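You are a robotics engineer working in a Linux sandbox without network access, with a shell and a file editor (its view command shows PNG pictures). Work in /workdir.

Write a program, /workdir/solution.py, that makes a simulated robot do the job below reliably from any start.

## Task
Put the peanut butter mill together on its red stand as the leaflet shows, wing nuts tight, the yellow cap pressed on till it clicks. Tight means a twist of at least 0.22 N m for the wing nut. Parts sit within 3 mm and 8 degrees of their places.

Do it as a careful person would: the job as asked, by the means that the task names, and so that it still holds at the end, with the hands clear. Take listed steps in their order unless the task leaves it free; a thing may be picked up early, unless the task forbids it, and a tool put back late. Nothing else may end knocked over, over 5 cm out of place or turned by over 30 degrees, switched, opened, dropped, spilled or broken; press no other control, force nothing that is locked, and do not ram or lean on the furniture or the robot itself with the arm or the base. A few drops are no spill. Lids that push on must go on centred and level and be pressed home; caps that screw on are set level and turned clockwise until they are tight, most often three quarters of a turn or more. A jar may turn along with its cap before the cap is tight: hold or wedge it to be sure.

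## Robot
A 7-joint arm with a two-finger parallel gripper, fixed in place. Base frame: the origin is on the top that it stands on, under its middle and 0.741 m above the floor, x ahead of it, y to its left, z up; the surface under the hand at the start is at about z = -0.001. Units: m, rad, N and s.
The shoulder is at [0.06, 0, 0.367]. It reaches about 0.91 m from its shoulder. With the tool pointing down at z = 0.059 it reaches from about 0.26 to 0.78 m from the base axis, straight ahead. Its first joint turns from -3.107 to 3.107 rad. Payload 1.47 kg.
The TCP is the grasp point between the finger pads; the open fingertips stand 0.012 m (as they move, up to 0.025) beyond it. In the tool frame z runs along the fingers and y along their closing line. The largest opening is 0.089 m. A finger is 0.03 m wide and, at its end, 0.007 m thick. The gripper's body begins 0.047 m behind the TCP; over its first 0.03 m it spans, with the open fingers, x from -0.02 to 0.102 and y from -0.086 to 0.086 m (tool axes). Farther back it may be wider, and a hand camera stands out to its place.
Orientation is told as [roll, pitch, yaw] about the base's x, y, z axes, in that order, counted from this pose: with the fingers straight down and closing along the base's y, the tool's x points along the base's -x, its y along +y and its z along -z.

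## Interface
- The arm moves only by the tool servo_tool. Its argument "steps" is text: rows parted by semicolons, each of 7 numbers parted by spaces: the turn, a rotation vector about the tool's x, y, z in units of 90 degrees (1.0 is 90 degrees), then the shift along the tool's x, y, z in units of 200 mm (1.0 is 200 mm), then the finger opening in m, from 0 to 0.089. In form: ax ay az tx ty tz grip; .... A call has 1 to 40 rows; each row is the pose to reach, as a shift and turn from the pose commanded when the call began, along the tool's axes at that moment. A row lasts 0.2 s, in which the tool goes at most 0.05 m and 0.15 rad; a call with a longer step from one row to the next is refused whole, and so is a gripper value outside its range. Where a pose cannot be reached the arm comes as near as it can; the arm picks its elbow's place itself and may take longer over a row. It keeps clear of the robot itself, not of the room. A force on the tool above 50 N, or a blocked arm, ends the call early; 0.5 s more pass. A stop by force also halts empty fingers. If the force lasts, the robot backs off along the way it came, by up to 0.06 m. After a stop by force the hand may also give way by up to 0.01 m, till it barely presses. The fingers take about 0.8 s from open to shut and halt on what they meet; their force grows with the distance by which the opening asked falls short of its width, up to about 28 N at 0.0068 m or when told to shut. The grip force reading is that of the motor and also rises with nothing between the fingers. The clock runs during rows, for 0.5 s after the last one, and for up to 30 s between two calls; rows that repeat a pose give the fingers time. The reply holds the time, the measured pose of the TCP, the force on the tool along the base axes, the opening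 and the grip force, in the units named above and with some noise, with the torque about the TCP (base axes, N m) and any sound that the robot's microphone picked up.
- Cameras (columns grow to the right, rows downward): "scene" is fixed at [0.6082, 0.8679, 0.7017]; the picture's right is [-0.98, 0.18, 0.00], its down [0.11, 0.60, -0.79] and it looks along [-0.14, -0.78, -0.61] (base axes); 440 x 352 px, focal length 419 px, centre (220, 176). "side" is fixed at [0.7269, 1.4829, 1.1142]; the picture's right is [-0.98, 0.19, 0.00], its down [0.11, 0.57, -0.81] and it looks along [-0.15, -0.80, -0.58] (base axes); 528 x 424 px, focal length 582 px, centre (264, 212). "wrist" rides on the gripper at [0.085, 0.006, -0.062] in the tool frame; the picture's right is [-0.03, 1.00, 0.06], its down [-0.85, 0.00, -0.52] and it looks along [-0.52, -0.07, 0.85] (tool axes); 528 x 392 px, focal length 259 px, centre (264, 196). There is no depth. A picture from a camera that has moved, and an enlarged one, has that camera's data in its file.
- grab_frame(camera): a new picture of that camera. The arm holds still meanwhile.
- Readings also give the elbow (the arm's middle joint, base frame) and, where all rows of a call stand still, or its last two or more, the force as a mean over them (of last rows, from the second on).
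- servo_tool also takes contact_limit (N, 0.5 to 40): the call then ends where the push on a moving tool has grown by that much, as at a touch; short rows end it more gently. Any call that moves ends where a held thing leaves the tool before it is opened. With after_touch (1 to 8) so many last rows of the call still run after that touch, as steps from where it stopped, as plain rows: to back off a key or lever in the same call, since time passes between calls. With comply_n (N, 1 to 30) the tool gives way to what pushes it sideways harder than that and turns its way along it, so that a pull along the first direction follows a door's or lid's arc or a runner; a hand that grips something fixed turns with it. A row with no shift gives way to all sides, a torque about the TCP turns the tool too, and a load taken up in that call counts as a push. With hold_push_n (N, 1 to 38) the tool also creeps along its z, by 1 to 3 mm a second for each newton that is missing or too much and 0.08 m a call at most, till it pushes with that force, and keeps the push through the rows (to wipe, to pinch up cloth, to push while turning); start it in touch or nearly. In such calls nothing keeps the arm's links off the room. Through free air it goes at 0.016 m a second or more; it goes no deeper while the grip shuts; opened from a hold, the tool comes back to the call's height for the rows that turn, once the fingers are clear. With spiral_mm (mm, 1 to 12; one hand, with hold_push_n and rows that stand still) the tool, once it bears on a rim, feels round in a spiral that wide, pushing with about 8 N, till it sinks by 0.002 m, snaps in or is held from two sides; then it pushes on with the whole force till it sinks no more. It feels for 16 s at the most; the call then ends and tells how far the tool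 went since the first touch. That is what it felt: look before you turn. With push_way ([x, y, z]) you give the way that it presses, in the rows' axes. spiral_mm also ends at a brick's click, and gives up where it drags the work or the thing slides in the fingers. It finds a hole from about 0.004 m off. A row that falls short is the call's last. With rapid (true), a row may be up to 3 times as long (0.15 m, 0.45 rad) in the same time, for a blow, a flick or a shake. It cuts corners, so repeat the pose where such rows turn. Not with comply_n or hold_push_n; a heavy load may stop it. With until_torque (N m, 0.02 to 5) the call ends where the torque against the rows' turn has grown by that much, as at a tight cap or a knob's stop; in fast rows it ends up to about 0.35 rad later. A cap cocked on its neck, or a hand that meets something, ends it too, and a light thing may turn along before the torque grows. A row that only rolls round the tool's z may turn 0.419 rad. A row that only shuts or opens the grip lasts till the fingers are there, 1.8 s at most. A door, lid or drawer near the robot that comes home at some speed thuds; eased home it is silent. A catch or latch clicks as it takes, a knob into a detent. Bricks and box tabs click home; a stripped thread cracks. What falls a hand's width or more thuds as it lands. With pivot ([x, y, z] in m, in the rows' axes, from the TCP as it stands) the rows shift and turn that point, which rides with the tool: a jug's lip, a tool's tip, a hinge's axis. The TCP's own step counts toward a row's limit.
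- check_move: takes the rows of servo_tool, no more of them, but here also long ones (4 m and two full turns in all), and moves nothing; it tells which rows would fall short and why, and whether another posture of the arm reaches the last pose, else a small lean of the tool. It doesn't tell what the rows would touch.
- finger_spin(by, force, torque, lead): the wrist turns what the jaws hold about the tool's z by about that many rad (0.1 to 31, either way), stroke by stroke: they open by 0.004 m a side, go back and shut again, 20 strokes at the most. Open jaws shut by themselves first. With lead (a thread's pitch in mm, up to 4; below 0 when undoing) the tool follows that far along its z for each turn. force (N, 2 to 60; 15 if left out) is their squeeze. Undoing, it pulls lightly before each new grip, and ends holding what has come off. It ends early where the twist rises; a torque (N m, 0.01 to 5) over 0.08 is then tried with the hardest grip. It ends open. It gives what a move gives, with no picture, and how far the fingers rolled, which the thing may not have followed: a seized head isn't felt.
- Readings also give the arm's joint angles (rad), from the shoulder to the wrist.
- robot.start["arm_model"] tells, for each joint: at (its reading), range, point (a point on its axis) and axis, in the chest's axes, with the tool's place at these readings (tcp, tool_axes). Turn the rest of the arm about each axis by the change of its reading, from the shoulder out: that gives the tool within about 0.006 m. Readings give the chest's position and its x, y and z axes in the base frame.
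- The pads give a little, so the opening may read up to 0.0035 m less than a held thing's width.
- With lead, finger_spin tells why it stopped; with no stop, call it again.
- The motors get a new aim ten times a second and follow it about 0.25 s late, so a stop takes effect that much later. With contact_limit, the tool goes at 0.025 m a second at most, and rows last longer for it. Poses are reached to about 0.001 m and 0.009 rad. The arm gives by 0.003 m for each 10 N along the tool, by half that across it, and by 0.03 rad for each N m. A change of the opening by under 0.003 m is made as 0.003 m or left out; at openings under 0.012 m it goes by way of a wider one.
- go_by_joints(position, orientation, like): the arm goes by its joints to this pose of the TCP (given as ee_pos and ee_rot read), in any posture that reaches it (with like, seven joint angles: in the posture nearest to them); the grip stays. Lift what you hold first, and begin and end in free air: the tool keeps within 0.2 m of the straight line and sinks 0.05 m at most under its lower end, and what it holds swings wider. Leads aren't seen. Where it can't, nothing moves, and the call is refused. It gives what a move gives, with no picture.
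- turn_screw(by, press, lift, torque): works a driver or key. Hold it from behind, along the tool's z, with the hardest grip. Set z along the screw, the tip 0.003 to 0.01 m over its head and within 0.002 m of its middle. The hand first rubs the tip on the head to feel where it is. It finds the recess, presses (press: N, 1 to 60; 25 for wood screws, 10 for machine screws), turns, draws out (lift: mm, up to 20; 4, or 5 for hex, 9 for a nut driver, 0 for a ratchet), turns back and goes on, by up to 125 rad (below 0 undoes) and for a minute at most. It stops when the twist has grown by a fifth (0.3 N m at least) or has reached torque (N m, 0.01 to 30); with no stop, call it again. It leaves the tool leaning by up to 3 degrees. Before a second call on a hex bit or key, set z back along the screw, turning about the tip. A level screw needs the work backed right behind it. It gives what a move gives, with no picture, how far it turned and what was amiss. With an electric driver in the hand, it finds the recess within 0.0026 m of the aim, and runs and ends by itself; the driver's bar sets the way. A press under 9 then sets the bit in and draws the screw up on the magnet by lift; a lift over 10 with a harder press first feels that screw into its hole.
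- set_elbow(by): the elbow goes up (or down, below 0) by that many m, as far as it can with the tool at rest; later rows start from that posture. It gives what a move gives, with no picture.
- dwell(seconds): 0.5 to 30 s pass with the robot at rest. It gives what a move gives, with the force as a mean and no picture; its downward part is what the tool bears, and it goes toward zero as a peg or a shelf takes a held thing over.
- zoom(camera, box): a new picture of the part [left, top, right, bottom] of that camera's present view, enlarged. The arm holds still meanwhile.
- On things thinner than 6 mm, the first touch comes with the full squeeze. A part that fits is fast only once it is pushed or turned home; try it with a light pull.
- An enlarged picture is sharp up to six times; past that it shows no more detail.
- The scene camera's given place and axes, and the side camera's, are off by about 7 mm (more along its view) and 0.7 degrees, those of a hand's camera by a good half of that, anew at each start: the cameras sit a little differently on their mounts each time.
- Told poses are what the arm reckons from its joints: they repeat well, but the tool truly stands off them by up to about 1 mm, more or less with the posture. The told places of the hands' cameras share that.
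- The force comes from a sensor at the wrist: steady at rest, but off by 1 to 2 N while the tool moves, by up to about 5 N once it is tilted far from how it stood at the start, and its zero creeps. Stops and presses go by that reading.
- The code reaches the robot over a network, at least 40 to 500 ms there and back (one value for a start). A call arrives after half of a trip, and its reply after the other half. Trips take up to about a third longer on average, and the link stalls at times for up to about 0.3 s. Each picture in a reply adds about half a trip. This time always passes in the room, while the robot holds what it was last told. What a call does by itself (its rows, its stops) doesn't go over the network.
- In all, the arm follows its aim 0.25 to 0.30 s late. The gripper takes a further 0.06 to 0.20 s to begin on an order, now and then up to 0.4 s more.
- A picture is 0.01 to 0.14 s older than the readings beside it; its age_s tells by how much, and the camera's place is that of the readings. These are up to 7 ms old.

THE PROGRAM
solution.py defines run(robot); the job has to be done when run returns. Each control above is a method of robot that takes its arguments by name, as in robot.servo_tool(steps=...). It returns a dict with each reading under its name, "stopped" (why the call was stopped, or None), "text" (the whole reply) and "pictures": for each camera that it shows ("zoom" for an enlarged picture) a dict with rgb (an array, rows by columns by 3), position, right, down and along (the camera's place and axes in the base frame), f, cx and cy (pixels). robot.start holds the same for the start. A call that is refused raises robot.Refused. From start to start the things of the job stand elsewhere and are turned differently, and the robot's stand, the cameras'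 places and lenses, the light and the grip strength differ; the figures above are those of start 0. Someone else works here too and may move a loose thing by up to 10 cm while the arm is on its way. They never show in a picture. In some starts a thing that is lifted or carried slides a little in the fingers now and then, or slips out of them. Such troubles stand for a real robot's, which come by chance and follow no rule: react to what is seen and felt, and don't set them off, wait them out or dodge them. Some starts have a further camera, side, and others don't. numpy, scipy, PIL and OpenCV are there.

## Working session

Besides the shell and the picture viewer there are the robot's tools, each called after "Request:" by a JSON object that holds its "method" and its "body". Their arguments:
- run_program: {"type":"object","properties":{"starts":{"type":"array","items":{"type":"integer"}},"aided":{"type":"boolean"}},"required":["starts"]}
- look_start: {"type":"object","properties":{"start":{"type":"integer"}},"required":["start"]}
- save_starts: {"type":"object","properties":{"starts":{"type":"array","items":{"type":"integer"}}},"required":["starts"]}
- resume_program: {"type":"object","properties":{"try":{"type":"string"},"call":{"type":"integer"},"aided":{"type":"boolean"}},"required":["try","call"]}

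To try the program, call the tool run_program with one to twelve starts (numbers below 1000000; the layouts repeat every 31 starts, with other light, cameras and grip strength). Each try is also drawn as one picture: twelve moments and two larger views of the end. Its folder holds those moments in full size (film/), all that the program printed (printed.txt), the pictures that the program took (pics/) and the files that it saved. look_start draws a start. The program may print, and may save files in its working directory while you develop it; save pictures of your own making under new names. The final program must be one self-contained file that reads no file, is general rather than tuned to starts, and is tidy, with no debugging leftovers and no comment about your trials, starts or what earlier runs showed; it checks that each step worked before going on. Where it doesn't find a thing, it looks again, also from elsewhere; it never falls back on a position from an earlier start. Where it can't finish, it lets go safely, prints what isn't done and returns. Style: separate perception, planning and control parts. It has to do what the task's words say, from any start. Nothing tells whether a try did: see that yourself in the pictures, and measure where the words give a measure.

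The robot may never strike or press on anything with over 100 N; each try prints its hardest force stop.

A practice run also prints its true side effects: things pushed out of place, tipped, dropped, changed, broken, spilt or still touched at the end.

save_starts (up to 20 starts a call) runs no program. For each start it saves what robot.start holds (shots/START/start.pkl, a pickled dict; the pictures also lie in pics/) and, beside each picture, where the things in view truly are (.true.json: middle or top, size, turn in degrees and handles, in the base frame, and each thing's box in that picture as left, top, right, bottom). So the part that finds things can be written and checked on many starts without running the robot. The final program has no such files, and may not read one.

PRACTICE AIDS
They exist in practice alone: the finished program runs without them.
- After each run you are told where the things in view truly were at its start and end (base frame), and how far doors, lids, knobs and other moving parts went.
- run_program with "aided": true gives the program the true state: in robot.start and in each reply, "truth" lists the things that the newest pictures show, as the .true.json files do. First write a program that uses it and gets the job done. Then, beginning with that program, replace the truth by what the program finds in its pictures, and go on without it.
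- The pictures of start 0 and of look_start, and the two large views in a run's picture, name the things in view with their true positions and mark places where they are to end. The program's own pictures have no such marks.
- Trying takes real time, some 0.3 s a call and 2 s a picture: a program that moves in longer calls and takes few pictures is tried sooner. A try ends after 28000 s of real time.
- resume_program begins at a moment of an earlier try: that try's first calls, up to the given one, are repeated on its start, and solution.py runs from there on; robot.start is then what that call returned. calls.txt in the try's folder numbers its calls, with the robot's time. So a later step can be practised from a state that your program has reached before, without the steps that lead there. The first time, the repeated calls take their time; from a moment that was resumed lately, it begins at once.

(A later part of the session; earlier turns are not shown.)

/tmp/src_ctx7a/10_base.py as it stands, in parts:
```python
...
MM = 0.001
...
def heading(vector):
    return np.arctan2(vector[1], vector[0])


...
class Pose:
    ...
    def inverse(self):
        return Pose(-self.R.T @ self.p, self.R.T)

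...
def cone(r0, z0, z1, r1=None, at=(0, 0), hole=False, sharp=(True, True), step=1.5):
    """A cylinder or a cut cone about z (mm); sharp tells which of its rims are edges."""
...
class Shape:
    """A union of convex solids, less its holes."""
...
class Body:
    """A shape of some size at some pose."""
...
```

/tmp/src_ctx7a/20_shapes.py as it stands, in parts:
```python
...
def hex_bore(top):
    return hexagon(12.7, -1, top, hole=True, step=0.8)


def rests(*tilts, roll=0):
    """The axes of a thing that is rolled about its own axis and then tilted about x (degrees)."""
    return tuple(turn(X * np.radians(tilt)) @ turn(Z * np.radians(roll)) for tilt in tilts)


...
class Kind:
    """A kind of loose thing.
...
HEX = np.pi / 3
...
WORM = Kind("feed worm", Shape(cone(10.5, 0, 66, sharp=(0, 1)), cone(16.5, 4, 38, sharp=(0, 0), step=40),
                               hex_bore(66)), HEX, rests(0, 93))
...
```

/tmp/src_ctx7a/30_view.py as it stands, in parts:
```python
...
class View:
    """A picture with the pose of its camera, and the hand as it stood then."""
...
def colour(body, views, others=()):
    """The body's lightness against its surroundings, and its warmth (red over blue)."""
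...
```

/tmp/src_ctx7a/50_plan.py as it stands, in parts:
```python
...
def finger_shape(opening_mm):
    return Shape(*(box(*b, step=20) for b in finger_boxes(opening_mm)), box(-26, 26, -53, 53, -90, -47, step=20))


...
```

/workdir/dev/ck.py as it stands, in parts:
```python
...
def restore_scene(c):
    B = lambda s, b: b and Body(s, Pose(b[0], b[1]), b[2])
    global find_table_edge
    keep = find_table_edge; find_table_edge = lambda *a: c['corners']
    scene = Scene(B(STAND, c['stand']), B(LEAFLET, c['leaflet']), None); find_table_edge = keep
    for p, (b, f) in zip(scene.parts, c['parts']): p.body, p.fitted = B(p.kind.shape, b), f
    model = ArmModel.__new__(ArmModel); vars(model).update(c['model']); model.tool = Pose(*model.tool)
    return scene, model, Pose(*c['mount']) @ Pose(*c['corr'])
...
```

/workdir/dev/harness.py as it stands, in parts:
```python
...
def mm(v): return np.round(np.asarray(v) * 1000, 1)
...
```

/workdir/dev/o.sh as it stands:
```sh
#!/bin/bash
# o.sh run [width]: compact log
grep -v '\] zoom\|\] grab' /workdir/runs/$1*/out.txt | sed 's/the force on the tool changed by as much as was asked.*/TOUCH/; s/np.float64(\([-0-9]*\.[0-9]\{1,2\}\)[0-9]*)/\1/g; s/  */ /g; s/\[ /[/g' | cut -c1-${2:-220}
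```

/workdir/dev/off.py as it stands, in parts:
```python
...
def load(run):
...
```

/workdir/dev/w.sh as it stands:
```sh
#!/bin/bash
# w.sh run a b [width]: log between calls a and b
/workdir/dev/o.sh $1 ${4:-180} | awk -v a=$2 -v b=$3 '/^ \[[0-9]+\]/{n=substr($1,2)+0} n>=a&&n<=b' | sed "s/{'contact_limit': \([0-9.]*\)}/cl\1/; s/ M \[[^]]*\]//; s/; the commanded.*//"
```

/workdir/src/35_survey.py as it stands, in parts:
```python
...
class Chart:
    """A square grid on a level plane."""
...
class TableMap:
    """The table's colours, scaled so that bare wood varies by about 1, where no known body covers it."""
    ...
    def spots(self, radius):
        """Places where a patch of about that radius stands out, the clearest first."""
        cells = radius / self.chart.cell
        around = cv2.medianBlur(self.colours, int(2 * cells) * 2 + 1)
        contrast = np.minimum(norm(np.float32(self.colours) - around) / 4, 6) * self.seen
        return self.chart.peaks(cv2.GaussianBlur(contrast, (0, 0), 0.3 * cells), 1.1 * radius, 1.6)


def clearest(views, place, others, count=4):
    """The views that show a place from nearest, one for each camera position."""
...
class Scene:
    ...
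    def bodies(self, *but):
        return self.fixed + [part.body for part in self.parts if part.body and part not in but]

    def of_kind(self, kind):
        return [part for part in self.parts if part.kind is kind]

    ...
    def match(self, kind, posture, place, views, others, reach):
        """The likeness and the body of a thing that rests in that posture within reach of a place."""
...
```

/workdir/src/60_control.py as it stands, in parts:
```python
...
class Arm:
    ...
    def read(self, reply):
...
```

Request:
{"method": "run_program", "body": {"starts": [75,76,77,78,80,81], "aided": true}}

```text
start 75: the program ran to its end; ended at 888 s after 490 calls; force stops 0; side effects: none; picture: runs/032_start75/film.png
truly, at the start (base frame, m): brass bush middle [0.44, 0.456, 0.014], turned 126.0 degrees; white thrust ring middle [0.504, 0.39, 0.003], turned -4.0 degrees; mill spindle middle [0.313, 0.255, 0.08], turned 118.0 degrees; toothed grinding plate middle [0.429, 0.146, 0.009], turned -142.0 degrees; feed worm middle [0.412, 0.253, 0.03], turned 18.0 degrees; red upper plate middle [0.74, 0.311, 0.011], turned 2.0 degrees; black spacer middle [0.679, 0.051, 0.008], turned 90.0 degrees; blue spring middle [0.699, 0.168, 0.007], turned -81.0 degrees; black spacer middle [0.569, 0.19, 0.008], turned 59.0 degrees; blue spring middle [0.495, 0.14, 0.007], turned 149.0 degrees; steel hopper middle [0.295, 0.384, 0.027], turned -172.0 degrees; mill crank middle [0.615, 0.382, 0.028], turned -70.0 degrees; wing nut middle [0.413, 0.024, 0.007], turned -157.0 degrees; wing nut middle [0.494, 0.451, 0.007], turned 178.0 degrees; yellow end cap middle [0.185, 0.196, 0.007], turned -134.0 degrees
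truly, at the end (base frame, m): brass bush middle [0.532, 0.273, 0.056], turned 114.0 degrees; white thrust ring middle [0.532, 0.274, 0.075], turned -47.0 degrees; mill spindle middle [0.534, 0.274, 0.121], turned 123.0 degrees; toothed grinding plate middle [0.533, 0.274, 0.093], turned -177.0 degrees; feed worm middle [0.534, 0.274, 0.135], turned 3.0 degrees; red upper plate middle [0.532, 0.273, 0.105], turned 2.0 degrees; black spacer middle [0.601, 0.276, 0.085], turned 107.0 degrees; blue spring middle [0.601, 0.275, 0.109], turned -64.0 degrees; black spacer middle [0.463, 0.271, 0.085], turned -87.0 degrees; blue spring middle [0.463, 0.271, 0.109], turned 166.0 degrees; steel hopper middle [0.533, 0.273, 0.135], turned 148.0 degrees; mill crank middle [0.586, 0.277, 0.192], turned 3.0 degrees; wing nut middle [0.463, 0.27, 0.128], turned 48.0 degrees; wing nut middle [0.601, 0.275, 0.128], turned -158.0 degrees; yellow end cap middle [0.535, 0.274, 0.195], turned -117.0 degrees; spindle block middle [0.313, 0.255, 0.019], turned -22.0 degrees
[490] The mill is put together.
[490] calls 490 real 993 cpu 53 sim 887.6

start 76: the program ran to its end; ended at 1009 s after 539 calls; force stops 0; side effects: none; picture: runs/032_start76/film.png
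truly, at the start (base frame, m): brass bush middle [0.697, 0.437, 0.008], turned -79.0 degrees; white thrust ring middle [0.384, 0.44, -0.003], turned -123.0 degrees; mill spindle middle [0.614, 0.401, 0.078], turned 170.0 degrees; toothed grinding plate middle [0.345, 0.342, 0.003], turned -64.0 degrees; feed worm middle [0.601, 0.585, 0.025], turned -137.0 degrees; red upper plate middle [0.581, 0.157, 0.005], turned -126.0 degrees; black spacer middle [0.26, 0.221, 0.002], turned -26.0 degrees; blue spring middle [0.573, 0.288, 0.001], turned 101.0 degrees; black spacer middle [0.223, 0.195, 0.002], turned -56.0 degrees; steel hopper middle [0.784, 0.209, 0.022], turned -11.0 degrees; mill crank middle [0.302, 0.119, 0.023], turned -154.0 degrees; wing nut middle [0.335, -0.162, 0.001], turned -147.0 degrees; wing nut middle [0.496, 0.281, 0.001], turned 146.0 degrees; yellow end cap middle [0.519, 0.366, 0.001], turned -54.0 degrees; leaflet middle [0.627, -0.114, 0.133], turned -131.0 degrees; spindle block middle [0.614, 0.401, 0.013], turned -112.0 degrees
truly, at the end (base frame, m): brass bush middle [0.439, 0.191, 0.052], turned -66.0 degrees; white thrust ring middle [0.439, 0.191, 0.071], turned 150.0 degrees; mill spindle middle [0.439, 0.191, 0.119], turned 167.0 degrees; toothed grinding plate middle [0.439, 0.191, 0.091], turned -74.0 degrees; feed worm middle [0.439, 0.191, 0.134], turned -134.0 degrees; red upper plate middle [0.438, 0.192, 0.104], turned 47.0 degrees; black spacer middle [0.39, 0.139, 0.082], turned 174.0 degrees; blue spring middle [0.488, 0.245, 0.108], turned 98.0 degrees; black spacer middle [0.488, 0.245, 0.082], turned -69.0 degrees; steel hopper middle [0.439, 0.191, 0.135], turned 3.0 degrees; mill crank middle [0.403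, 0.152, 0.194], turned -133.0 degrees; wing nut middle [0.39, 0.139, 0.127], turned -46.0 degrees; wing nut middle [0.487, 0.245, 0.127], turned 32.0 degrees; yellow end cap middle [0.439, 0.19, 0.198], turned -70.0 degrees
[449] Setback: the hopper slipped out of the fingers.
[536] The mill is put together.
[536] calls 536 real 1097 cpu 77 sim 1009.0

start 77: the program ran to its end; ended at 699 s after 486 calls; force stops 0; side effects: none; picture: runs/032_start77/film.png
truly, at the start (base frame, m): brass bush middle [0.717, 0.14, 0.01], turned -109.0 degrees; white thrust ring middle [0.58, 0.345, -0.001], turned -122.0 degrees; mill spindle middle [0.659, 0.066, 0.076], turned -162.0 degrees; toothed grinding plate middle [0.309, 0.178, 0.005], turned -123.0 degrees; feed worm middle [0.641, 0.385, 0.026], turned -115.0 degrees; red upper plate middle [0.331, -0.265, 0.007], turned 90.0 degrees; black spacer middle [0.597, -0.08, 0.003], turned -50.0 degrees; blue spring middle [0.374, -0.042, 0.002], turned 114.0 degrees; black spacer middle [0.279, -0.093, 0.003], turned -158.0 degrees; blue spring middle [0.35, 0.091, 0.002], turned -138.0 degrees; steel hopper middle [0.819, 0.235, 0.023], turned 96.0 degrees; mill crank middle [0.492, -0.128, 0.023], turned -42.0 degrees; wing nut middle [0.474, 0.243, 0.003], turned 168.0 degrees; wing nut middle [0.43, 0.22, 0.003], turned 20.0 degrees; yellow end cap middle [0.378, -0.143, 0.002], turned 50.0 degrees; spindle block middle [0.659, 0.066, 0.014], turned -134.0 degrees
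truly, at the end (base frame, m): brass bush middle [0.467, 0.06, 0.052], turned -150.0 degrees; white thrust ring middle [0.467, 0.06, 0.07], turned -137.0 degrees; mill spindle middle [0.467, 0.059, 0.116], turned -135.0 degrees; toothed grinding plate middle [0.467, 0.06, 0.089], turned -15.0 degrees; feed worm middle [0.597, 0.465, 0.009], turned -155.0 degrees; red upper plate middle [0.331, -0.265, 0.007], turned 90.0 degrees; black spacer middle [0.597, -0.08, 0.003], turned -50.0 degrees; blue spring middle [0.374, -0.042, 0.002], turned 114.0 degrees; black spacer middle [0.279, -0.093, 0.003], turned -158.0 degrees; blue spring middle [0.35, 0.091, 0.002], turned -138.0 degrees; steel hopper middle [0.819, 0.235, 0.023], turned 96.0 degrees; mill crank middle [0.492, -0.128, 0.023], turned -42.0 degrees; wing nut middle [0.474, 0.243, 0.003], turned 168.0 degrees; wing nut middle [0.43, 0.22, 0.003], turned 20.0 degrees; yellow end cap middle [0.378, -0.143, 0.002], turned 50.0 degrees
[64] Setback: the brass bush slipped out of the fingers.
[111] Setback: the brass bush slipped out of the fingers.
[224] Setback: the feed worm slipped out of the fingers.
[243] Setback: there is no way to take the feed worm.
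[271] Setback: the feed worm is not between the fingers.
[278] Setback: the feed worm is not between the fingers.
[297] Setback: there is no way to take the feed worm.
[325] Setback: the feed worm is not between the fingers.
[332] Setback: the feed worm is not between the fingers.
[398] Setback: the feed worm is not where it was.
[454] Setback: there is no way to take the feed worm.
[472] Setback: there is no way to take the feed worm.
[473] Not done: feed worm, black spacer, black spacer, upper plate, blue spring, blue spring, wing nut, wing nut, hopper, crank, yellow cap
[473] calls 473 real 687 cpu 102 sim 698.7

start 78: the program ran to its end; ended at 1097 s after 531 calls; force stops 0; side effects: none; picture: runs/032_start78/film.png
truly, at the start (base frame, m): brass bush middle [0.509, 0.38, 0.013], turned 18.0 degrees; white thrust ring middle [0.816, 0.215, 0.001], turned 119.0 degrees; mill spindle middle [0.539, 0.287, 0.081], turned -11.0 degrees; toothed grinding plate middle [0.584, 0.096, 0.008], turned 58.0 degrees; feed worm middle [0.455, -0.016, 0.03], turned -146.0 degrees; red upper plate middle [0.29, -0.112, 0.01], turned -110.0 degrees; black spacer middle [0.435, 0.324, 0.006], turned 128.0 degrees; blue spring middle [0.233, 0.214, 0.005], turned -2.0 degrees; black spacer middle [0.325, 0.249, 0.006], turned -36.0 degrees; blue spring middle [0.257, 0.089, 0.005], turned -126.0 degrees; steel hopper middle [0.679, 0.196, 0.026], turned 180.0 degrees; mill crank middle [0.485, -0.088, 0.027], turned -124.0 degrees; wing nut middle [0.28, -0.222, 0.006], turned -55.0 degrees; wing nut middle [0.363, 0.463, 0.006], turned 140.0 degrees; yellow end cap middle [0.363, 0.195, 0.005], turned 167.0 degrees; spindle block middle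 [0.539, 0.287, 0.018], turned -128.0 degrees
truly, at the end (base frame, m): brass bush middle [0.428, 0.085, 0.056], turned -6.0 degrees; white thrust ring middle [0.428, 0.085, 0.075], turned 146.0 degrees; mill spindle middle [0.428, 0.085, 0.123], turned -11.0 degrees; toothed grinding plate middle [0.429, 0.085, 0.095], turned 49.0 degrees; feed worm middle [0.428, 0.085, 0.137], turned -131.0 degrees; red upper plate middle [0.428, 0.085, 0.107], turned 50.0 degrees; black spacer middle [0.383, 0.031, 0.086], turned 148.0 degrees; blue spring middle [0.382, 0.03, 0.111], turned -44.0 degrees; black spacer middle [0.474, 0.14, 0.086], turned 166.0 degrees; blue spring middle [0.474, 0.141, 0.111], turned -149.0 degrees; steel hopper middle [0.428, 0.085, 0.138], turned 111.0 degrees; mill crank middle [0.393, 0.045, 0.197], turned -131.0 degrees; wing nut middle [0.383, 0.03, 0.13], turned -81.0 degrees; wing nut middle [0.473, 0.14, 0.13], turned 72.0 degrees; yellow end cap middle [0.428, 0.084, 0.2], turned 127.0 degrees; spindle block middle [0.539, 0.287, 0.018], turned -128.0 degrees
[442] Setback: the hopper is not where it was.
[524] The mill is put together.
[524] calls 524 real 1192 cpu 66 sim 1096.7

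start 80: the program ran to its end; ended at 1008 s after 512 calls; force stops 0; side effects: none; picture: runs/032_start80/film.png
truly, at the start (base frame, m): brass bush middle [0.343, 0.341, 0.015], turned 2.0 degrees; white thrust ring middle [0.556, 0.093, 0.004], turned 143.0 degrees; mill spindle middle [0.479, 0.231, 0.083], turned -28.0 degrees; toothed grinding plate middle [0.704, 0.338, 0.01], turned 55.0 degrees; feed worm middle [0.823, 0.118, 0.032], turned -106.0 degrees; red upper plate middle [0.253, -0.08, 0.012], turned -143.0 degrees; black spacer middle [0.254, 0.175, 0.009], turned 89.0 degrees; blue spring middle [0.266, 0.027, 0.008], turned 37.0 degrees; black spacer middle [0.289, 0.129, 0.009], turned -20.0 degrees; blue spring middle [0.58, -0.032, 0.008], turned -143.0 degrees; steel hopper middle [0.636, 0.174, 0.029], turned -142.0 degrees; mill crank middle [0.458, -0.074, 0.029], turned 90.0 degrees; wing nut middle [0.38, -0.262, 0.008], turned 131.0 degrees; wing nut middle [0.382, -0.143, 0.008], turned 116.0 degrees; yellow end cap middle [0.536, 0.482, 0.008], turned 177.0 degrees; leaflet middle [0.642, -0.207, 0.133], turned -142.0 degrees
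truly, at the end (base frame, m): brass bush middle [0.412, 0.069, 0.058], turned -34.0 degrees; white thrust ring middle [0.412, 0.069, 0.077], turned -162.0 degrees; mill spindle middle [0.412, 0.069, 0.124], turned -18.0 degrees; toothed grinding plate middle [0.412, 0.069, 0.096], turned 42.0 degrees; feed worm middle [0.411, 0.069, 0.138], turned -138.0 degrees; red upper plate middle [0.412, 0.07, 0.108], turned -140.0 degrees; black spacer middle [0.466, 0.116, 0.087], turned 70.0 degrees; black spacer middle [0.358, 0.024, 0.087], turned -26.0 degrees; steel hopper middle [0.412, 0.07, 0.139], turned -176.0 degrees; mill crank middle [0.373, 0.034, 0.197], turned -138.0 degrees; wing nut middle [0.358, 0.024, 0.131], turned -135.0 degrees; wing nut middle [0.465, 0.115, 0.131], turned -5.0 degrees; yellow end cap middle [0.411, 0.068, 0.2], turned 142.0 degrees; spindle block middle [0.478, 0.231, 0.02], turned -125.0 degrees
[450] Setback: the crank slipped out of the fingers.
[512] The mill is put together.
[512] calls 512 real 1077 cpu 63 sim 1008.4

start 81: the program ran to its end; ended at 909 s after 550 calls; force stops 0; side effects: none; picture: runs/032_start81/film.png
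truly, at the start (base frame, m): brass bush middle [0.602, 0.037, 0.013], turned 76.0 degrees; white thrust ring middle [0.484, 0.108, 0.002], turned -115.0 degrees; mill spindle middle [0.321, -0.018, 0.079], turned -93.0 degrees; toothed grinding plate middle [0.644, -0.205, 0.008], turned -96.0 degrees; feed worm middle [0.237, -0.16, 0.029], turned -67.0 degrees; red upper plate middle [0.715, -0.052, 0.01], turned -19.0 degrees; black spacer middle [0.585, -0.23, 0.007], turned 52.0 degrees; black spacer middle [0.796, -0.144, 0.007], turned 139.0 degrees; blue spring middle [0.75, -0.162, 0.006], turned -6.0 degrees; steel hopper middle [0.471, -0.3, 0.026], turned 85.0 degrees; mill crank middle [0.767, 0.138, 0.027], turned 87.0 degrees; wing nut middle [0.593, 0.137, 0.006], turned -7.0 degrees; wing nut middle [0.293, -0.125, 0.006], turned 101.0 degrees; yellow end cap middle [0.488, -0.221, 0.006], turned 52.0 degrees; spindle block middle [0.321, -0.018, 0.018], turned -5.0 degrees
truly, at the end (base frame, m): brass bush middle [0.532, -0.051, 0.054], turned 61.0 degrees; white thrust ring middle [0.532, -0.052, 0.073], turned -83.0 degrees; mill spindle middle [0.533, -0.051, 0.118], turned -117.0 degrees; toothed grinding plate middle [0.532, -0.051, 0.091], turned -117.0 degrees; feed worm middle [0.533, -0.051, 0.132], turned -58.0 degrees; red upper plate middle [0.532, -0.051, 0.103], turned 0.0 degrees; black spacer middle [0.6, -0.051, 0.083], turned 82.0 degrees; black spacer middle [0.464, -0.052, 0.083], turned 112.0 degrees; blue spring middle [0.599, -0.05, 0.107], turned 24.0 degrees; steel hopper middle [0.532, -0.051, 0.133], turned 87.0 degrees; mill crank middle [0.584, -0.049, 0.189], turned 3.0 degrees; wing nut middle [0.599, -0.051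, 0.125], turned -168.0 degrees; wing nut middle [0.464, -0.052, 0.125], turned 174.0 degrees; yellow end cap middle [0.535, -0.051, 0.192], turned 81.0 degrees; spindle block middle [0.321, -0.018, 0.018], turned -5.0 degrees
[349] Setback: the wing nut has tipped between the fingers.
[355] Setback: the wing nut slipped out of the fingers.
[401] Setback: the arm did not get through.
[503] Setback: the yellow cap is not between the fingers.
[505] Setback: the yellow cap is not where it was.
[550] The mill is put together.
[550] calls 550 real 1066 cpu 86 sim 909.1
```

```bash
cd /workdir && dev/w.sh 032_start77 56 65 | cut -c1-170; echo; dev/w.sh 032_start77 100 112 | cut -c1-170; echo; dev/w.sh 032_start77 214 280 | cut -c1-170
```

```text
 [56] dwell t83 {'seconds': 0.5} [467.4 59. 193.2] F [-0.2 -0.3 -0.3] w 30.0 0.0 
 [57] servo t85 [467.4 59. 193.2] F [-0.2 -0.3 -0.3] w 46.0 0.0 
 [58] go_by t88 [657.9 139.6 172.1] F [-0.1 -0.2 -0.3] w 46.0 0.1 
 [59] go_by t90 [718.2 140. 112.3] F [0.1 -0.2 -0.1] w 46.0 0.0 
refit True [-0.4 -0.2 0. ] [0. 0. -0.] [0.93 1. ] d[-0.5 0.2 0.4] yaw -109.0 tilt 0
take [l0.00 y2 c0.0 > l0.00 y6 c0.6 =1.0] w32
 [61] servo t92 [717.6 139.9 68.7] F [0. 0.1 0.4] w 46.0 0.0 
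 [62] servo t94 cl5 [717. 139.5 42.3] F [0.2 -0.1 -0.3] w 46.0 0.1 
 [63] servo t96 [717. 139.5 42.6] F [-0.2 -0.4 0.2] w 29.2 27.9 
 [64] servo t98 [717.5 139.5 112.6] F [-0.3 -0.4 -0.2] w 0.0 20.7 stopped in row 5: the held thing left the tool
PRINT Setback: the brass bush slipped out of the fingers.
===== 0 brass bush call 64
SEARCH
 [65] servo t100 [717.5 139.5 112.4] F [0. -0.3 0.2] w 88.4 0.0 

 [100] servo t154 cl1.5 [370. 336.7 24. ] F [-0.8 0.1 0.2] w 19.2 27.9 stopped in row 19: TOUCH
 [101] servo t156 [370. 336.7 24. ] F [-0.7 -0.4 -0.5] w 35.2 0.0 
 [102] servo t158 [370.8 336.1 100.9] F [-1.1 -0.7 -0.3] w 35.2 0.0 
refit True [4.8 -4.9 -10.3] [27.8 -5.3 1.9] [0.84 1. ] d[-0.6 -0. -1. ] yaw 113.0 tilt 75
 [104] servo t162 [370.7 336.1 100.8] F [-1.1 -0.6 -0.5] w 46.4 0.0 
 [105] go_by t169 [354.1 383.7 193.4] F [0.5 -0.9 1. ] w 46.4 0.1 
 [106] go_by t170 [354.5 384.3 93.5] F [0.4 -1.6 0.6] w 46.4 0.1 
refit True [-0.3 0. 0. ] [0. 0. -0.2] [0.82 1. ] d[-0.4 -0.1 -1. ] yaw 113.0 tilt 75
take [l1.10 y-119 c0.0 > l-0.20 y21 c0.5 =2.6] w32
 [108] servo t172 [354.6 384.6 48.5] F [0.2 -1.3 0.3] w 46.4 0.2 
 [109] servo t174 cl5 [354. 384.2 23.3] F [0.5 -1.1 0.9] w 46.4 0.1 
 [110] servo t176 [354. 384.2 23.4] F [0.8 -0.9 1.4] w 30.4 27.4 
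 [111] servo t178 [354.1 383.8 73.9] F [0.5 -1.4 0.5] w 0.0 21.6 stopped in row 5: the held thing left the tool
PRINT Setback: the brass bush slipped out of the fingers.
===== 0 brass bush call 111
SEARCH
 [112] servo t180 [354.3 383.5 73.8] F [0.8 -1.3 1.1] w 88.8 0.1 

 [215] dwell t366 {'seconds': 0.5} [499.8 21. 278.8] F [-0.6 -0.6 -0.5] w 33.6 0.1 
 [216] servo t368 [499.8 21. 278.7] F [-0.5 -0.7 -0.6] w 36.4 0.1 
 [217] go_by t371 [641.7 385.9 130.3] F [0.5 -0.3 -0.4] w 36.4 0.1 
refit True [-0.1 -0.2 0. ] [0. 0. -10.] [0.89 1. ] d[-0.3 -0.2 -0.5] yaw -115.0 tilt 0
 [219] go_by t374 [641.7 385.7 130.5] F [0.3 -0.2 -0.2] w 36.4 0.2 
refit True [-0.2 0.3 0. ] [0. 0. 0.] [0.89 1. ] d[-0.2 -0.5 -0.5] yaw -115.0 tilt 0
take [l0.00 y1 c0.0 > l0.00 y6 c0.0 =0.0] w21
 [221] servo t376 [641.3 385.3 85.6] F [0.2 0.1 -0.2] w 36.4 0.2 
 [222] servo t378 cl5 [641.6 385.5 61. ] F [0.4 -0.3 -0.3] w 36.4 0.1 
 [223] servo t380 [641.5 385.5 60.8] F [0.5 0.1 0.1] w 20.0 27.8 
 [224] servo t382 [640.8 385.8 130.6] F [0.5 0.3 -0.1] w 0.0 22.1 stopped in row 6: the held thing left the tool
PRINT Setback: the feed worm slipped out of the fingers.
===== 4 feed worm call 224
SEARCH
 [225] servo t384 [640.9 385.8 130.7] F [0.6 0. -0.1] w 88.4 0.1 
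 [226] go_by t387 [524.8 343.8 339.4] F [-0.4 0. -0.6] w 88.4 0.1 
 [232] go_by t393 [588.1 328.5 339.1] F [-0.3 -0.7 -0.3] w 88.4 0.0 
 [238] go_by t399 [516. 300.4 339.2] F [0.6 -0.4 0.2] w 88.4 0.0 
found [840.5 606.2 10.9] 93.15889268541709 d[-243.5 -142.2 -1.9] yaw -154.0 tilt 93
PRINT Setback: there is no way to take the feed worm.
===== 4 feed worm call 243
SEARCH
 [244] go_by t409 [517.1 285.3 298.6] F [0.3 -0.5 0.3] w 88.4 0.0 
 [250] go_by t415 [588.2 405.5 299.1] F [0. -0.4 -0.4] w 88.4 0.2 
 [256] go_by t421 [455.5 374.7 299.9] F [-0.6 0.2 -0.7] w 88.4 0.0 
found [583.4 494.3 10.9] 92.99523308630589 d[13.6 -30.3 -1.9] yaw -154.0 tilt 93
 [262] servo t429 [455.6 374.5 299.5] F [-0.5 0.3 -1. ] w 35.6 0.0 
 [263] go_by t434 [598. 473. 97.5] F [-0.2 0.2 -0.4] w 35.6 0.0 
refit True [-2.8 -2.2 -0. ] [-2.4 3.6 -0.6] [0.47 1. ] d[16.9 -27.9 -1.9] yaw -154.0 tilt 93
 [265] servo t437 [593.6 470. 97.7] F [0.1 0.5 -0.4] w 35.6 0.1 
refit True [0.3 0.1 0. ] [-0.9 1.4 -0.2] [0.48 1. ] d[16.7 -27.9 -1.9] yaw -154.0 tilt 93
take [l-0.20 y-98 c0.1 > l1.42 y-92 c0.1 =0.8] w21
 [267] servo t439 [594.7 470.7 52.4] F [-0.2 0.3 -0.1] w 35.6 0.1 
 [268] servo t441 cl5 [594.4 470.4 27.4] F [-0.1 0.1 -0.4] w 35.6 0.1 
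 [269] servo t443 [594.6 470.4 27.6] F [0.1 0.3 0.1] w 30.4 28.0 
 [270] servo t444 [594.6 470.4 27.5] F [-0.1 -0.1 -0.4] w 36.0 0.0 
 [271] servo t446 [596.5 471.5 96.9] F [0.6 0.2 -0.2] w 36.0 0.1 
PRINT Setback: the feed worm is not between the fingers.
===== 4 feed worm call 271
 [272] servo t448 [594.3 470.7 98. ] F [0.1 0.2 -0.6] w 36.4 0.1 
refit True [-0.3 0.5 0. ] [0.3 -0.4 0.1] [0.48 1. ] d[17. -27.4 -1.9] yaw -154.0 tilt 93
take [l-0.20 y-98 c0.1 > l1.42 y-92 c0.1 =0.8] w21
 [274] servo t450 [593.9 470.8 52.3] F [-0.3 0.5 -0.3] w 36.0 0.1 
 [275] servo t452 cl5 [593.4 470.5 27.6] F [0.2 0.1 -0.1] w 36.0 0.1 
 [276] servo t454 [593.5 470.5 27.8] F [0.4 0.5 -0.4] w 30.4 27.6 
 [277] servo t455 [593.5 470.5 27.7] F [0.2 -0.1 -0.3] w 36.4 0.0 
 [278] servo t457 [593.1 470.4 97. ] F [-0.1 0.3 -0.5] w 36.4 0.1 
PRINT Setback: the feed worm is not between the fingers.
===== 4 feed worm call 278
SEARCH
 [279] servo t459 [593.3 470.7 97.1] F [-0.1 0.2 -0.8] w 88.8 0.1 
 [280] go_by t462 [538.5 313. 238.7] F [0.1 -0.3 -0.5] w 88.8 0.1 
```

View /workdir/runs/032_start77/film.png

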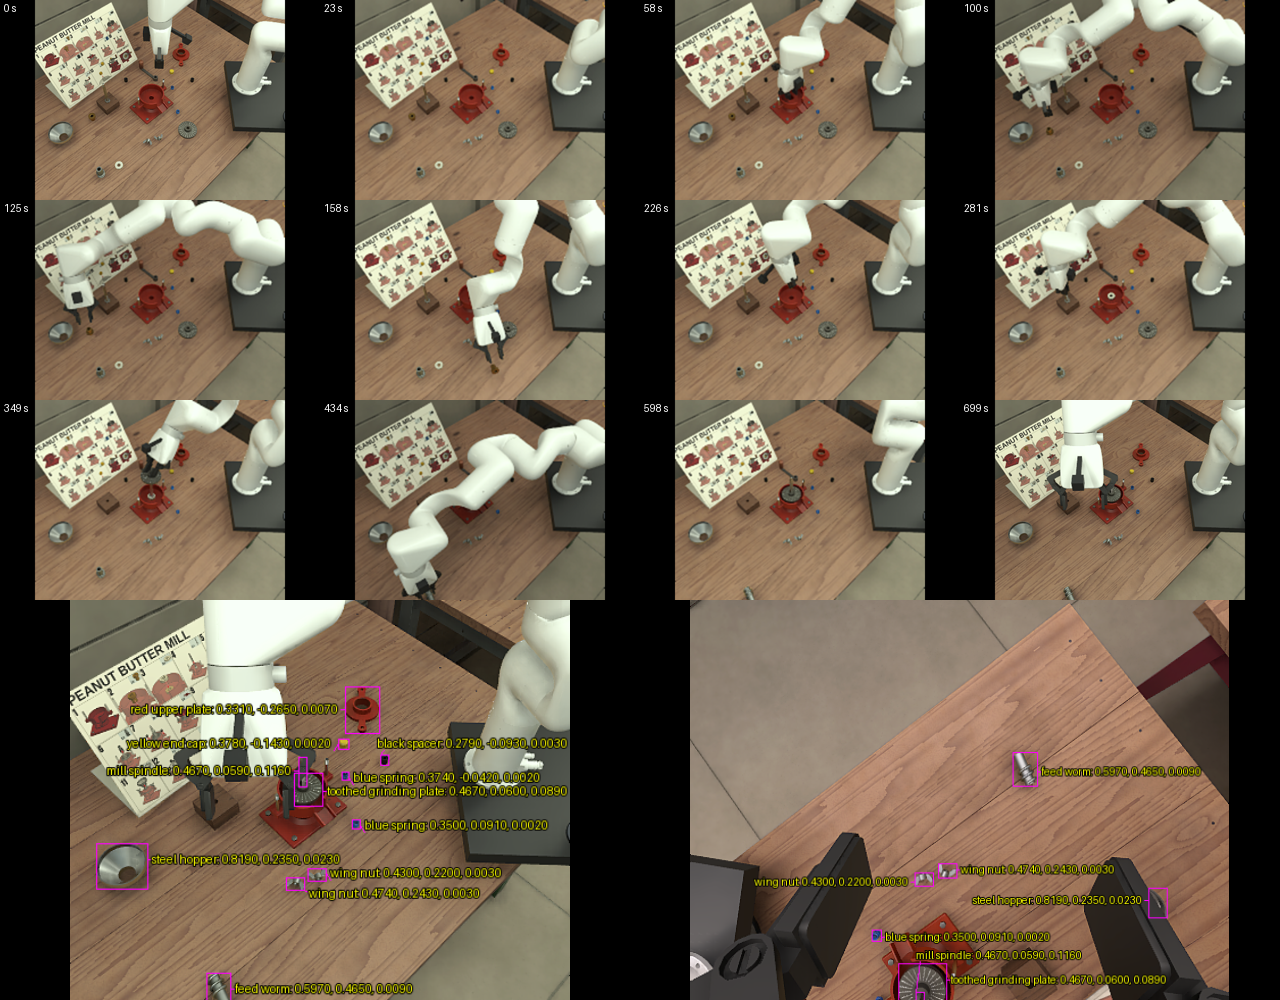

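```bash
cd /workdir && cat dev/t28.py | head -30; ls dev; sed -n 1,40p dev/off.py 2>/dev/null
```

```text
# t28.py ck.pkl stepindex : why no grasp from a checkpoint
import sys; sys.argv[0]='x'; exec(open('/workdir/dev/t23.py').read())
ims=[]
for a in sys.argv[1:]:
    f,i=a.split(':'); sc,model,mount=restore_scene(pickle.load(open(f,'rb'))); pl=Planner(model,sc,mount)
    for part in [p for p in sc.of_kind(STEPS[int(i)].kind) if not p.fitted and p.body][:1]:
        room=pl.room(part); itself=Room([part.body],-1,pl.camera); why=collections.Counter(); gaps=[]
        for h in holds(part):
            grip,tool=h[1:]; w=grip.width*MM*sc.scale+7*MM
            why['ik' if model.solve(tool) is None else 'self' if itself.for_hand(tool,w,1*MM)<=.5*MM else 'room' if room.for_hand(tool,w,1*MM)<=.8*MM else 'ok' if pl.access(room,tool,[w],(.01,.003),part.body) else 'path']+=1
        print(a,part.kind.name,'r%.2f'%model.span(part.body.middle),mm(sc.stand.pose.local(part.body.middle)),dict(why)); ims.append(top(sc,part.body.middle,part.kind.name))
ims+=[ims[0]*0]*(-len(ims)%4); cv2.imwrite('v/a.png',np.vstack([np.hstack(ims[i:i+4]) for i in range(0,len(ims),4)]))
build.sh
cal.py
ck.py
e1.py
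e10.py
e11.py
e12.py
e13.py
e14.py
e15.py
e16.py
e17.py
e2.py
e3.py
e4.py
e5.py
e6.py
e7.py
e8.py
e9.py
ed.py
gaps.sh
harness.py
held_all.pkl
ih.py
lib0.py
meas.py
meas2.py
mont.py
n.sh
nutlog.py
o.sh
off.py
plot.py
res.sh
rv.py
slips.py
stands.pkl
summ.py
sv.py
t1.py
t10.py
t11.py
t12.py
t13.py
t14.py
t15.py
t16.py
t17.py
t18.py
t19.py
t2.py
t20.py
t21.py
t22.py
t23.py
t24.py
t25.py
t26.py
t27.py
t28.py
t29.py
t3.py
t30.py
t31.py
t4.py
t5.py
t6.py
t7.py
t8.py
t9.py
trace.py
truth.pkl
w.sh
import glob,pickle,sys,time,os
for _f in sorted(glob.glob('/workdir/src/*.py')): exec(compile(open(_f).read(),_f,'exec'))
sys.path.insert(0,'/workdir/dev'); from mont import mont
np.set_printoptions(precision=2,suppress=True,linewidth=220)
def mm(v): return np.round(np.asarray(v)*1000,1)
def rundir(r): return r if os.path.isdir(str(r)) else glob.glob('/workdir/runs/%03d_*'%int(r))[0]
def load(run):
    out=[]
    with open(rundir(run)+'/rec.pkl','rb') as f:
        while True:
            try: n,kw,r=pickle.load(f)
            except EOFError: break
            if isinstance(r,dict):
                for p in r['pictures'].values(): p['rgb']=cv2.imdecode(p['rgb'],1)
            out.append((n,kw,r))
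    return out
class Replay:
    class Refused(Exception): pass
    def __init__(s,rec): s.rec=rec; s.start=rec[0][2]; s.n=0
    def __getattr__(s,name):
        def call(**kw):
            s.n+=1; n,k,r=s.rec[s.n]
            assert n==name,(s.n,n,name)
            if isinstance(r,str): raise s.Refused(r)
            return r
        return call
def draw(bodies,v,zoom=2,crop=True,others=(),size=500,pad=10):
    im=cv2.resize(v.rgb[...,::-1],None,fx=zoom,fy=zoom,interpolation=cv2.INTER_CUBIC); allp=[]
    for b in bodies:
        l=outline(b,v,[o for o in [*bodies,*others] if o is not b]); Q=(l.pixels+.5)*zoom-.5; allp.append((v.project(b.skin)+.5)*zoom)
        for p in Q: cv2.circle(im,tuple(int(x) for x in np.round(p*16)),12,(0,255,0),-1,cv2.LINE_AA,4)
    if crop:
        Q=np.vstack(allp); c=(Q.min(0)+Q.max(0))/2; h=min(2000,(Q.max(0)-Q.min(0)).max()/2+pad)
        im=cv2.resize(cv2.getRectSubPix(im,(int(2*h),int(2*h)),tuple(map(float,np.clip(c,0,np.array(im.shape[1::-1])-1)))),(size,size))
    return im
```

```bash
cd /workdir && cat dev/t23.py | head -30; cat dev/slips.py; cat > dev/t32.py <<'EOF'
import sys; sys.argv[0]='x'; exec(open('/workdir/dev/t23.py').read())
def views_of(run, ck):
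    c=pickle.load(open(f'/workdir/runs/{run}/{ck}.pkl','rb')); sc,model,mount=restore_scene(c); rec=load('/workdir/runs/'+run)
    def V(n):
        name,kw,r=rec[n]; p=list(r['pictures'].values())[0]; v=View(p,Pose(*c['corr']))
        w=[x[2]['grip_width'] for x in rec[:n+1] if 'grip_width' in x[2]][-1]
        v.hand=Body(finger_shape(round(w/MM)), v.told@Pose(*c['mount']).inverse()); return v
    return sc,model,mount,rec,V
if __name__=='__main__' and 'LIB' not in globals():
    sc,model,mount,rec,V=views_of('032_start77','ck_4')
    ns=[n for n in range(255,400) if rec[n][0]=='zoom' and rec[n-1][0]!='zoom' and rec[n-1][0]!='grab_frame']; print(ns)
    ims=[cv2.resize(V(n).rgb[...,::-1],(528,392)) for n in ns[:1]+ns[3:8]]
    ims+=[ims[0]*0]*(-len(ims)%3); cv2.imwrite('v/a.png',np.vstack([np.hstack(ims[i:i+3]) for i in range(0,len(ims),3)]))
EOF
python3 dev/t32.py
```

```text
# t23.py layout:stepindex ... : why no grasp; top views -> v/a.png
__name__='x'; exec(open('/workdir/dev/t22.py').read())
import collections
def upto(k,i):
    arm,eye,sc=scene_of(k); pl=Planner(arm.model,sc,eye.mount)
    for st in STEPS[:i]:
        part=[p for p in sc.of_kind(st.kind) if not p.fitted][0]; part.body=pl.seat(st); part.fitted=True
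    return arm,sc,pl,[p for p in sc.of_kind(STEPS[i].kind) if not p.fitted][0]
def top(sc,c,label,half=.2,n=400):
    im=np.full((n,n,3),255,np.uint8); P=np.vstack([b.skin for b in sc.bodies()]+[sc.wall.skin]); P=P[np.argsort(P[:,2])]
    for p in P[np.abs(P-c)[:,:2].max(1)<half]:
        h=np.clip((p[2]-sc.table_z)/.15,0,1); cv2.circle(im,(int(n/2+(p[0]-c[0])/half*n/2),int(n/2-(p[1]-c[1])/half*n/2)),2,(int(255*(1-h)),120,int(255*h)),-1)
    cv2.circle(im,(n//2,n//2),3,(0,0,0),-1); d=unit(np.array([.06,0])-c[:2]); cv2.arrowedLine(im,(40,n-40),(int(40+30*d[0]),int(n-40-30*d[1])),(0,0,0),2); cv2.putText(im,label,(5,20),0,.6,(0,0,0),2); cv2.rectangle(im,(0,0),(n,n),(0,0,0)); return im
if 't23' in sys.argv[0]:
  ims=[]
  for a in sys.argv[1:]:
    k,i=map(int,a.split(':')); arm,sc,pl,part=upto(k,i); room=pl.room(part); itself=Room([part.body],-1,pl.camera); why=collections.Counter()
    for cost,grip,tool in holds(part):
        w=grip.width*MM*sc.scale+7*MM
        why['ik' if arm.model.solve(tool) is None else 'self' if itself.for_hand(tool,w,1*MM)<=.5*MM else 'room' if room.for_hand(tool,w,1*MM)<=.8*MM else 'ok' if pl.access(room,tool,[w],(.01,.003),part.body) else 'path']+=1
    print(a,part.kind.name,'r%.2f'%arm.model.span(part.body.middle),dict(why)); ims.append(top(sc,part.body.middle,a+' '+part.kind.name))
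  ims+=[ims[0]*0]*(-len(ims)%4); cv2.imwrite('v/a.png',np.vstack([np.hstack(ims[i:i+4]) for i in range(0,len(ims),4)]))
# list in-hand slides and moves of loose things from the truth in rec.pkl
import pickle,sys,glob,re,numpy as np
from scipy.spatial.transform import Rotation
np.set_printoptions(precision=1,suppress=True)
for d in sorted(sum((glob.glob('/workdir/runs/'+a+'*') for a in sys.argv[1:]),[])):
    n=int(re.search(r'\[(\d+)\]',open(d+'/out.txt').read()).group(1))-2; ref=None; picks=0; f=open(d+'/rec.pkl','rb')
    while True:
        try: name,kw,r=pickle.load(f)
        except EOFError: break
        n+=1
        if not isinstance(r,dict) or 'ee_pos' not in r or not r.get('truth'): continue
        p=np.array(r['ee_pos']); R=Rotation.from_euler('xyz',r['ee_rot']).as_matrix()@np.diag([-1,1,-1])
        if r['stopped'] and 'as much as was asked' not in r['stopped']: print(d[14:],n,'t%d'%r['time_s'],'STOP',r['stopped'][:90])
        if r['grasp_force']<8: ref=None; continue
        t=min(r['truth'],key=lambda t:np.linalg.norm(t['centre']-p)-(ref is not None and t['name']==ref[0])*.03); o=(t['centre']-p)@R*1000
        if ref is None: ref=(t['name'],o,t['tilt'],R,r['time_s']); picks+=1
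        elif t['name']==ref[0] and (np.linalg.norm(o-ref[1])>1.7 or (abs(t['tilt']-ref[2])>1 and abs(R[2]-ref[3][2]).max()<.02)):
            print(d[14:],n,name[:5],'t%d'%r['time_s'],'+%d'%(r['time_s']-ref[4]),t['name'],o-ref[1],'tilt',ref[2],t['tilt'],'touch'*bool(r['stopped'])); ref=(t['name'],o,t['tilt'],R,ref[4])
    print(d[14:],'picks',picks)
```

View /workdir/v/a.png

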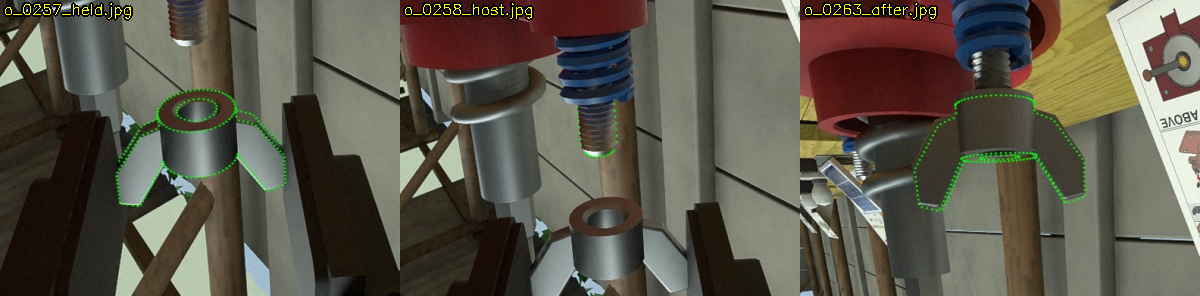

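```bash
cd /workdir && sed -i "s/if __name__=='__main__' and 'LIB' not in globals():/if 'LIB' not in globals():/" dev/t32.py && python3 dev/t32.py
```

```text
[264, 266, 273, 318, 320, 327, 396, 398]
```

View /workdir/v/a.png

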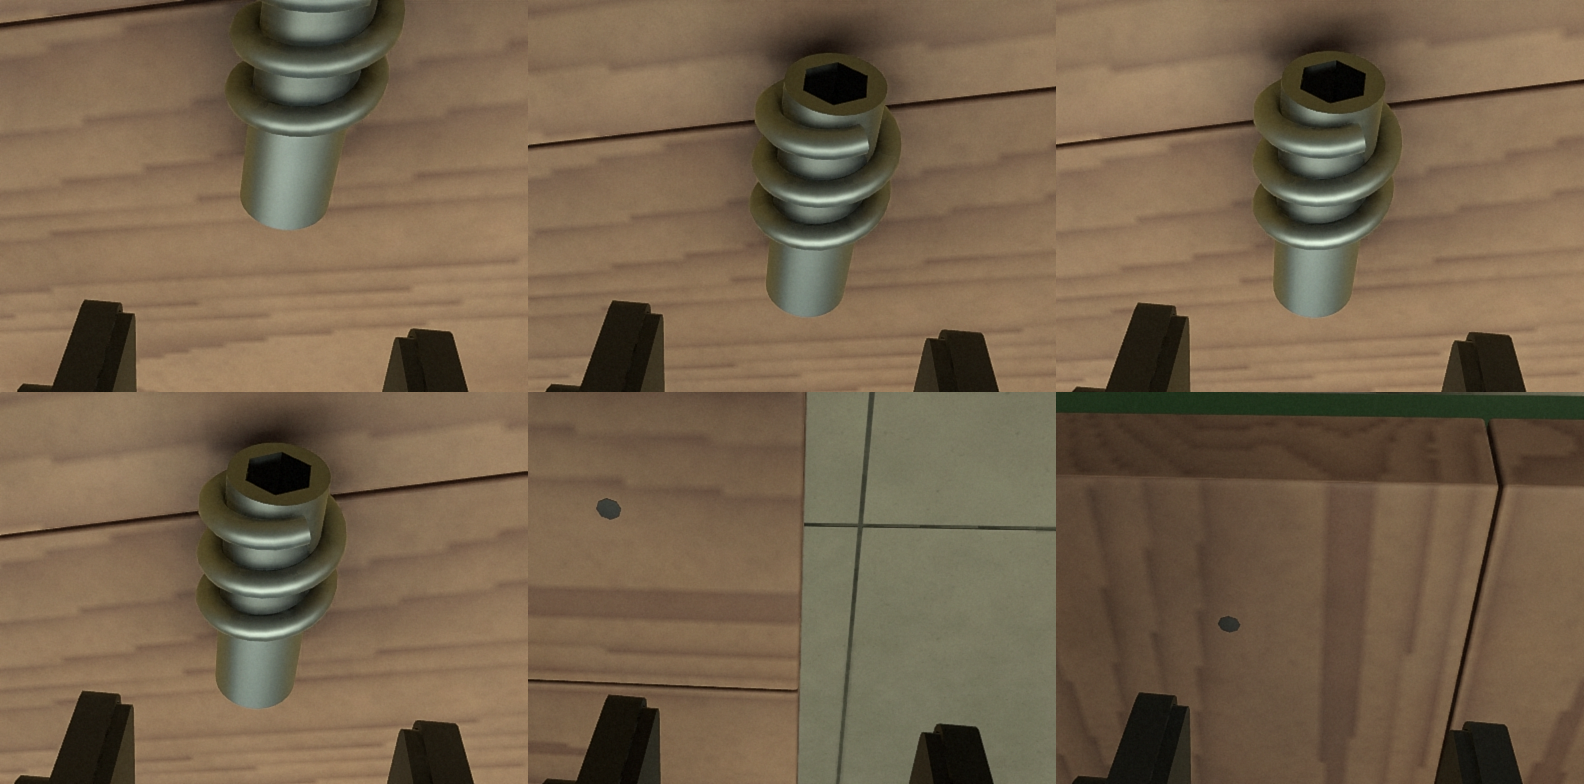

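```bash
cd /workdir && cat > dev/t33.py <<'EOF'
LIB=1; exec(open('/workdir/dev/t32.py').read())
sc,model,mount,rec,V=views_of('032_start77','ck_4')
tr=[t for t in rec[320][2]['truth'] if t['name']=='feed worm'][0]; print(tr, sc.table_z, sc.scale)
c=np.array(tr['centre']); part=sc.of_kind(WORM)[0]; part.body=None
def kind(sharp, postures):
    return Kind("feed worm", Shape(cone(10.5, 0, 66, sharp=sharp), cone(16.5, 4, 38, sharp=(0, 0), step=40), hex_bore(66)), HEX, postures)
sets={'q1':range(226,244),'q2':range(244,262),'q3':range(280,298),'c':[320]}
for nm,ns in sets.items():
    vs=[V(n) for n in ns if rec[n][0]=='zoom']; ws=[V(n) for n in ns if rec[n][0]=='grab_frame']
    place=np.r_[c[:2],sc.table_z]
    if ws:
        tm=TableMap(ws,Chart(np.r_[.64,.385,sc.table_z],.25,2*MM),sc.corners,sc.bodies())
        print('spots',[mm(p-place)[:2] for p in itertools.islice(tm.spots(.013),6)])
    vs=clearest(vs,place,sc.bodies())
    for sharp in ((0,1),(1,1)):
        for roll in (0,15,30,45):
            k=kind(sharp,rests(93,roll=roll)); s,b=sc.match(k,k.postures[0],place,vs,sc.bodies(),.036)
            print(nm,len(vs),sharp,roll,round(s,2),mm(b.middle-c),round(np.degrees(heading(b.pose.R[:,2]))),colour(b,vs))
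EOF
python3 dev/t33.py
```

```text
{'name': 'feed worm', 'centre': [0.597, 0.465, 0.009], 'size': [0.035, 0.034, 0.064], 'yaw': -155.0, 'tilt': 93, 'foot_top_z': [-0.016, 0.034]} -0.00513079590990865 0.9570644885843012
spots [array([247., 168.]), array([  9., -10.]), array([1., 2.]), array([-9., 18.]), array([245., 154.]), array([ 17., -22.])]
q1 2 (0, 1) 0 0.51 [ 0.3 -9.4  1.9] -57 [-0.33  0.24]
q1 2 (0, 1) 15 0.52 [ 0.3 -9.4  1.9] -57 [-0.34  0.23]
q1 2 (0, 1) 30 0.52 [ 0.3 -9.3  1.9] -57 [-0.34  0.24]
q1 2 (0, 1) 45 0.53 [ 9.8 -1.8  1.9] -70 [-0.18  0.25]
q1 2 (1, 1) 0 0.46 [ -2.2 -12.3   1.9] -37 [-0.25  0.24]
q1 2 (1, 1) 15 0.46 [ -2.3 -12.5   1.9] -36 [-0.25  0.24]
q1 2 (1, 1) 30 0.47 [ -2.3 -12.4   1.9] -36 [-0.25  0.24]
q1 2 (1, 1) 45 0.47 [ -2.2 -12.3   1.9] -36 [-0.24  0.24]
spots [array([ 11., -12.]), array([-7., 18.]), array([1., 6.]), array([229., 168.]), array([-3., -8.]), array([ 13., -26.])]
q2 2 (0, 1) 0 0.61 [-3.7 -2.8  1.9] 122 [-0.27  0.24]
q2 2 (0, 1) 15 0.61 [-3.8 -2.8  1.9] 121 [-0.26  0.21]
q2 2 (0, 1) 30 0.63 [-3.7 -2.7  1.9] 122 [-0.28  0.23]
q2 2 (0, 1) 45 0.63 [-3.8 -2.8  1.9] 121 [-0.26  0.22]
q2 2 (1, 1) 0 0.61 [-3.7 -2.7  1.9] 122 [-0.27  0.23]
q2 2 (1, 1) 15 0.61 [-3.7 -2.7  1.9] 122 [-0.26  0.21]
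q2 2 (1, 1) 30 0.62 [-3.6 -2.7  1.9] 122 [-0.28  0.22]
q2 2 (1, 1) 45 0.63 [-3.7 -2.7  1.9] 122 [-0.26  0.21]
spots [array([ 11., -12.]), array([-3., 12.]), array([ 1., -2.]), array([ 19., -24.]), array([249., 150.]), array([-5., 26.])]
q3 2 (0, 1) 0 0.55 [6.6 4.3 1.9] 136 [-0.1   0.24]
q3 2 (0, 1) 15 0.55 [-5.6 -3.6  1.9] 114 [-0.21  0.24]
q3 2 (0, 1) 30 0.55 [-5.3 -3.4  1.9] 114 [-0.22  0.23]
q3 2 (0, 1) 45 0.55 [-3.4 -2.7  1.9] 121 [-0.28  0.21]
q3 2 (1, 1) 0 0.52 [-3.2 -2.5  1.9] 122 [-0.27  0.2 ]
q3 2 (1, 1) 15 0.53 [-3.  -2.5  1.9] 122 [-0.28  0.19]
q3 2 (1, 1) 30 0.52 [-3.4 -2.7  1.9] 121 [-0.28  0.22]
q3 2 (1, 1) 45 0.52 [-3.4 -2.6  1.9] 121 [-0.28  0.21]
c 1 (0, 1) 0 0.5 [2.5 2.6 1.9] -64 [-0.2   0.16]
c 1 (0, 1) 15 0.54 [-10.  -17.6   1.9] 46 [-0.11  0.31]
c 1 (0, 1) 30 0.49 [-11.3 -15.6   1.9] 45 [-0.1  0.3]
c 1 (0, 1) 45 0.54 [-10.  -17.7   1.9] 47 [-0.11  0.31]
c 1 (1, 1) 0 0.53 [-0.8  0.7  1.9] -58 [-0.23  0.16]
c 1 (1, 1) 15 0.39 [3.3 2.6 1.9] -66 [-0.2   0.18]
c 1 (1, 1) 30 0.38 [-11.4 -15.6   1.9] 45 [-0.1   0.31]
c 1 (1, 1) 45 0.51 [2.3 2.3 1.9] -64 [-0.21  0.17]
```

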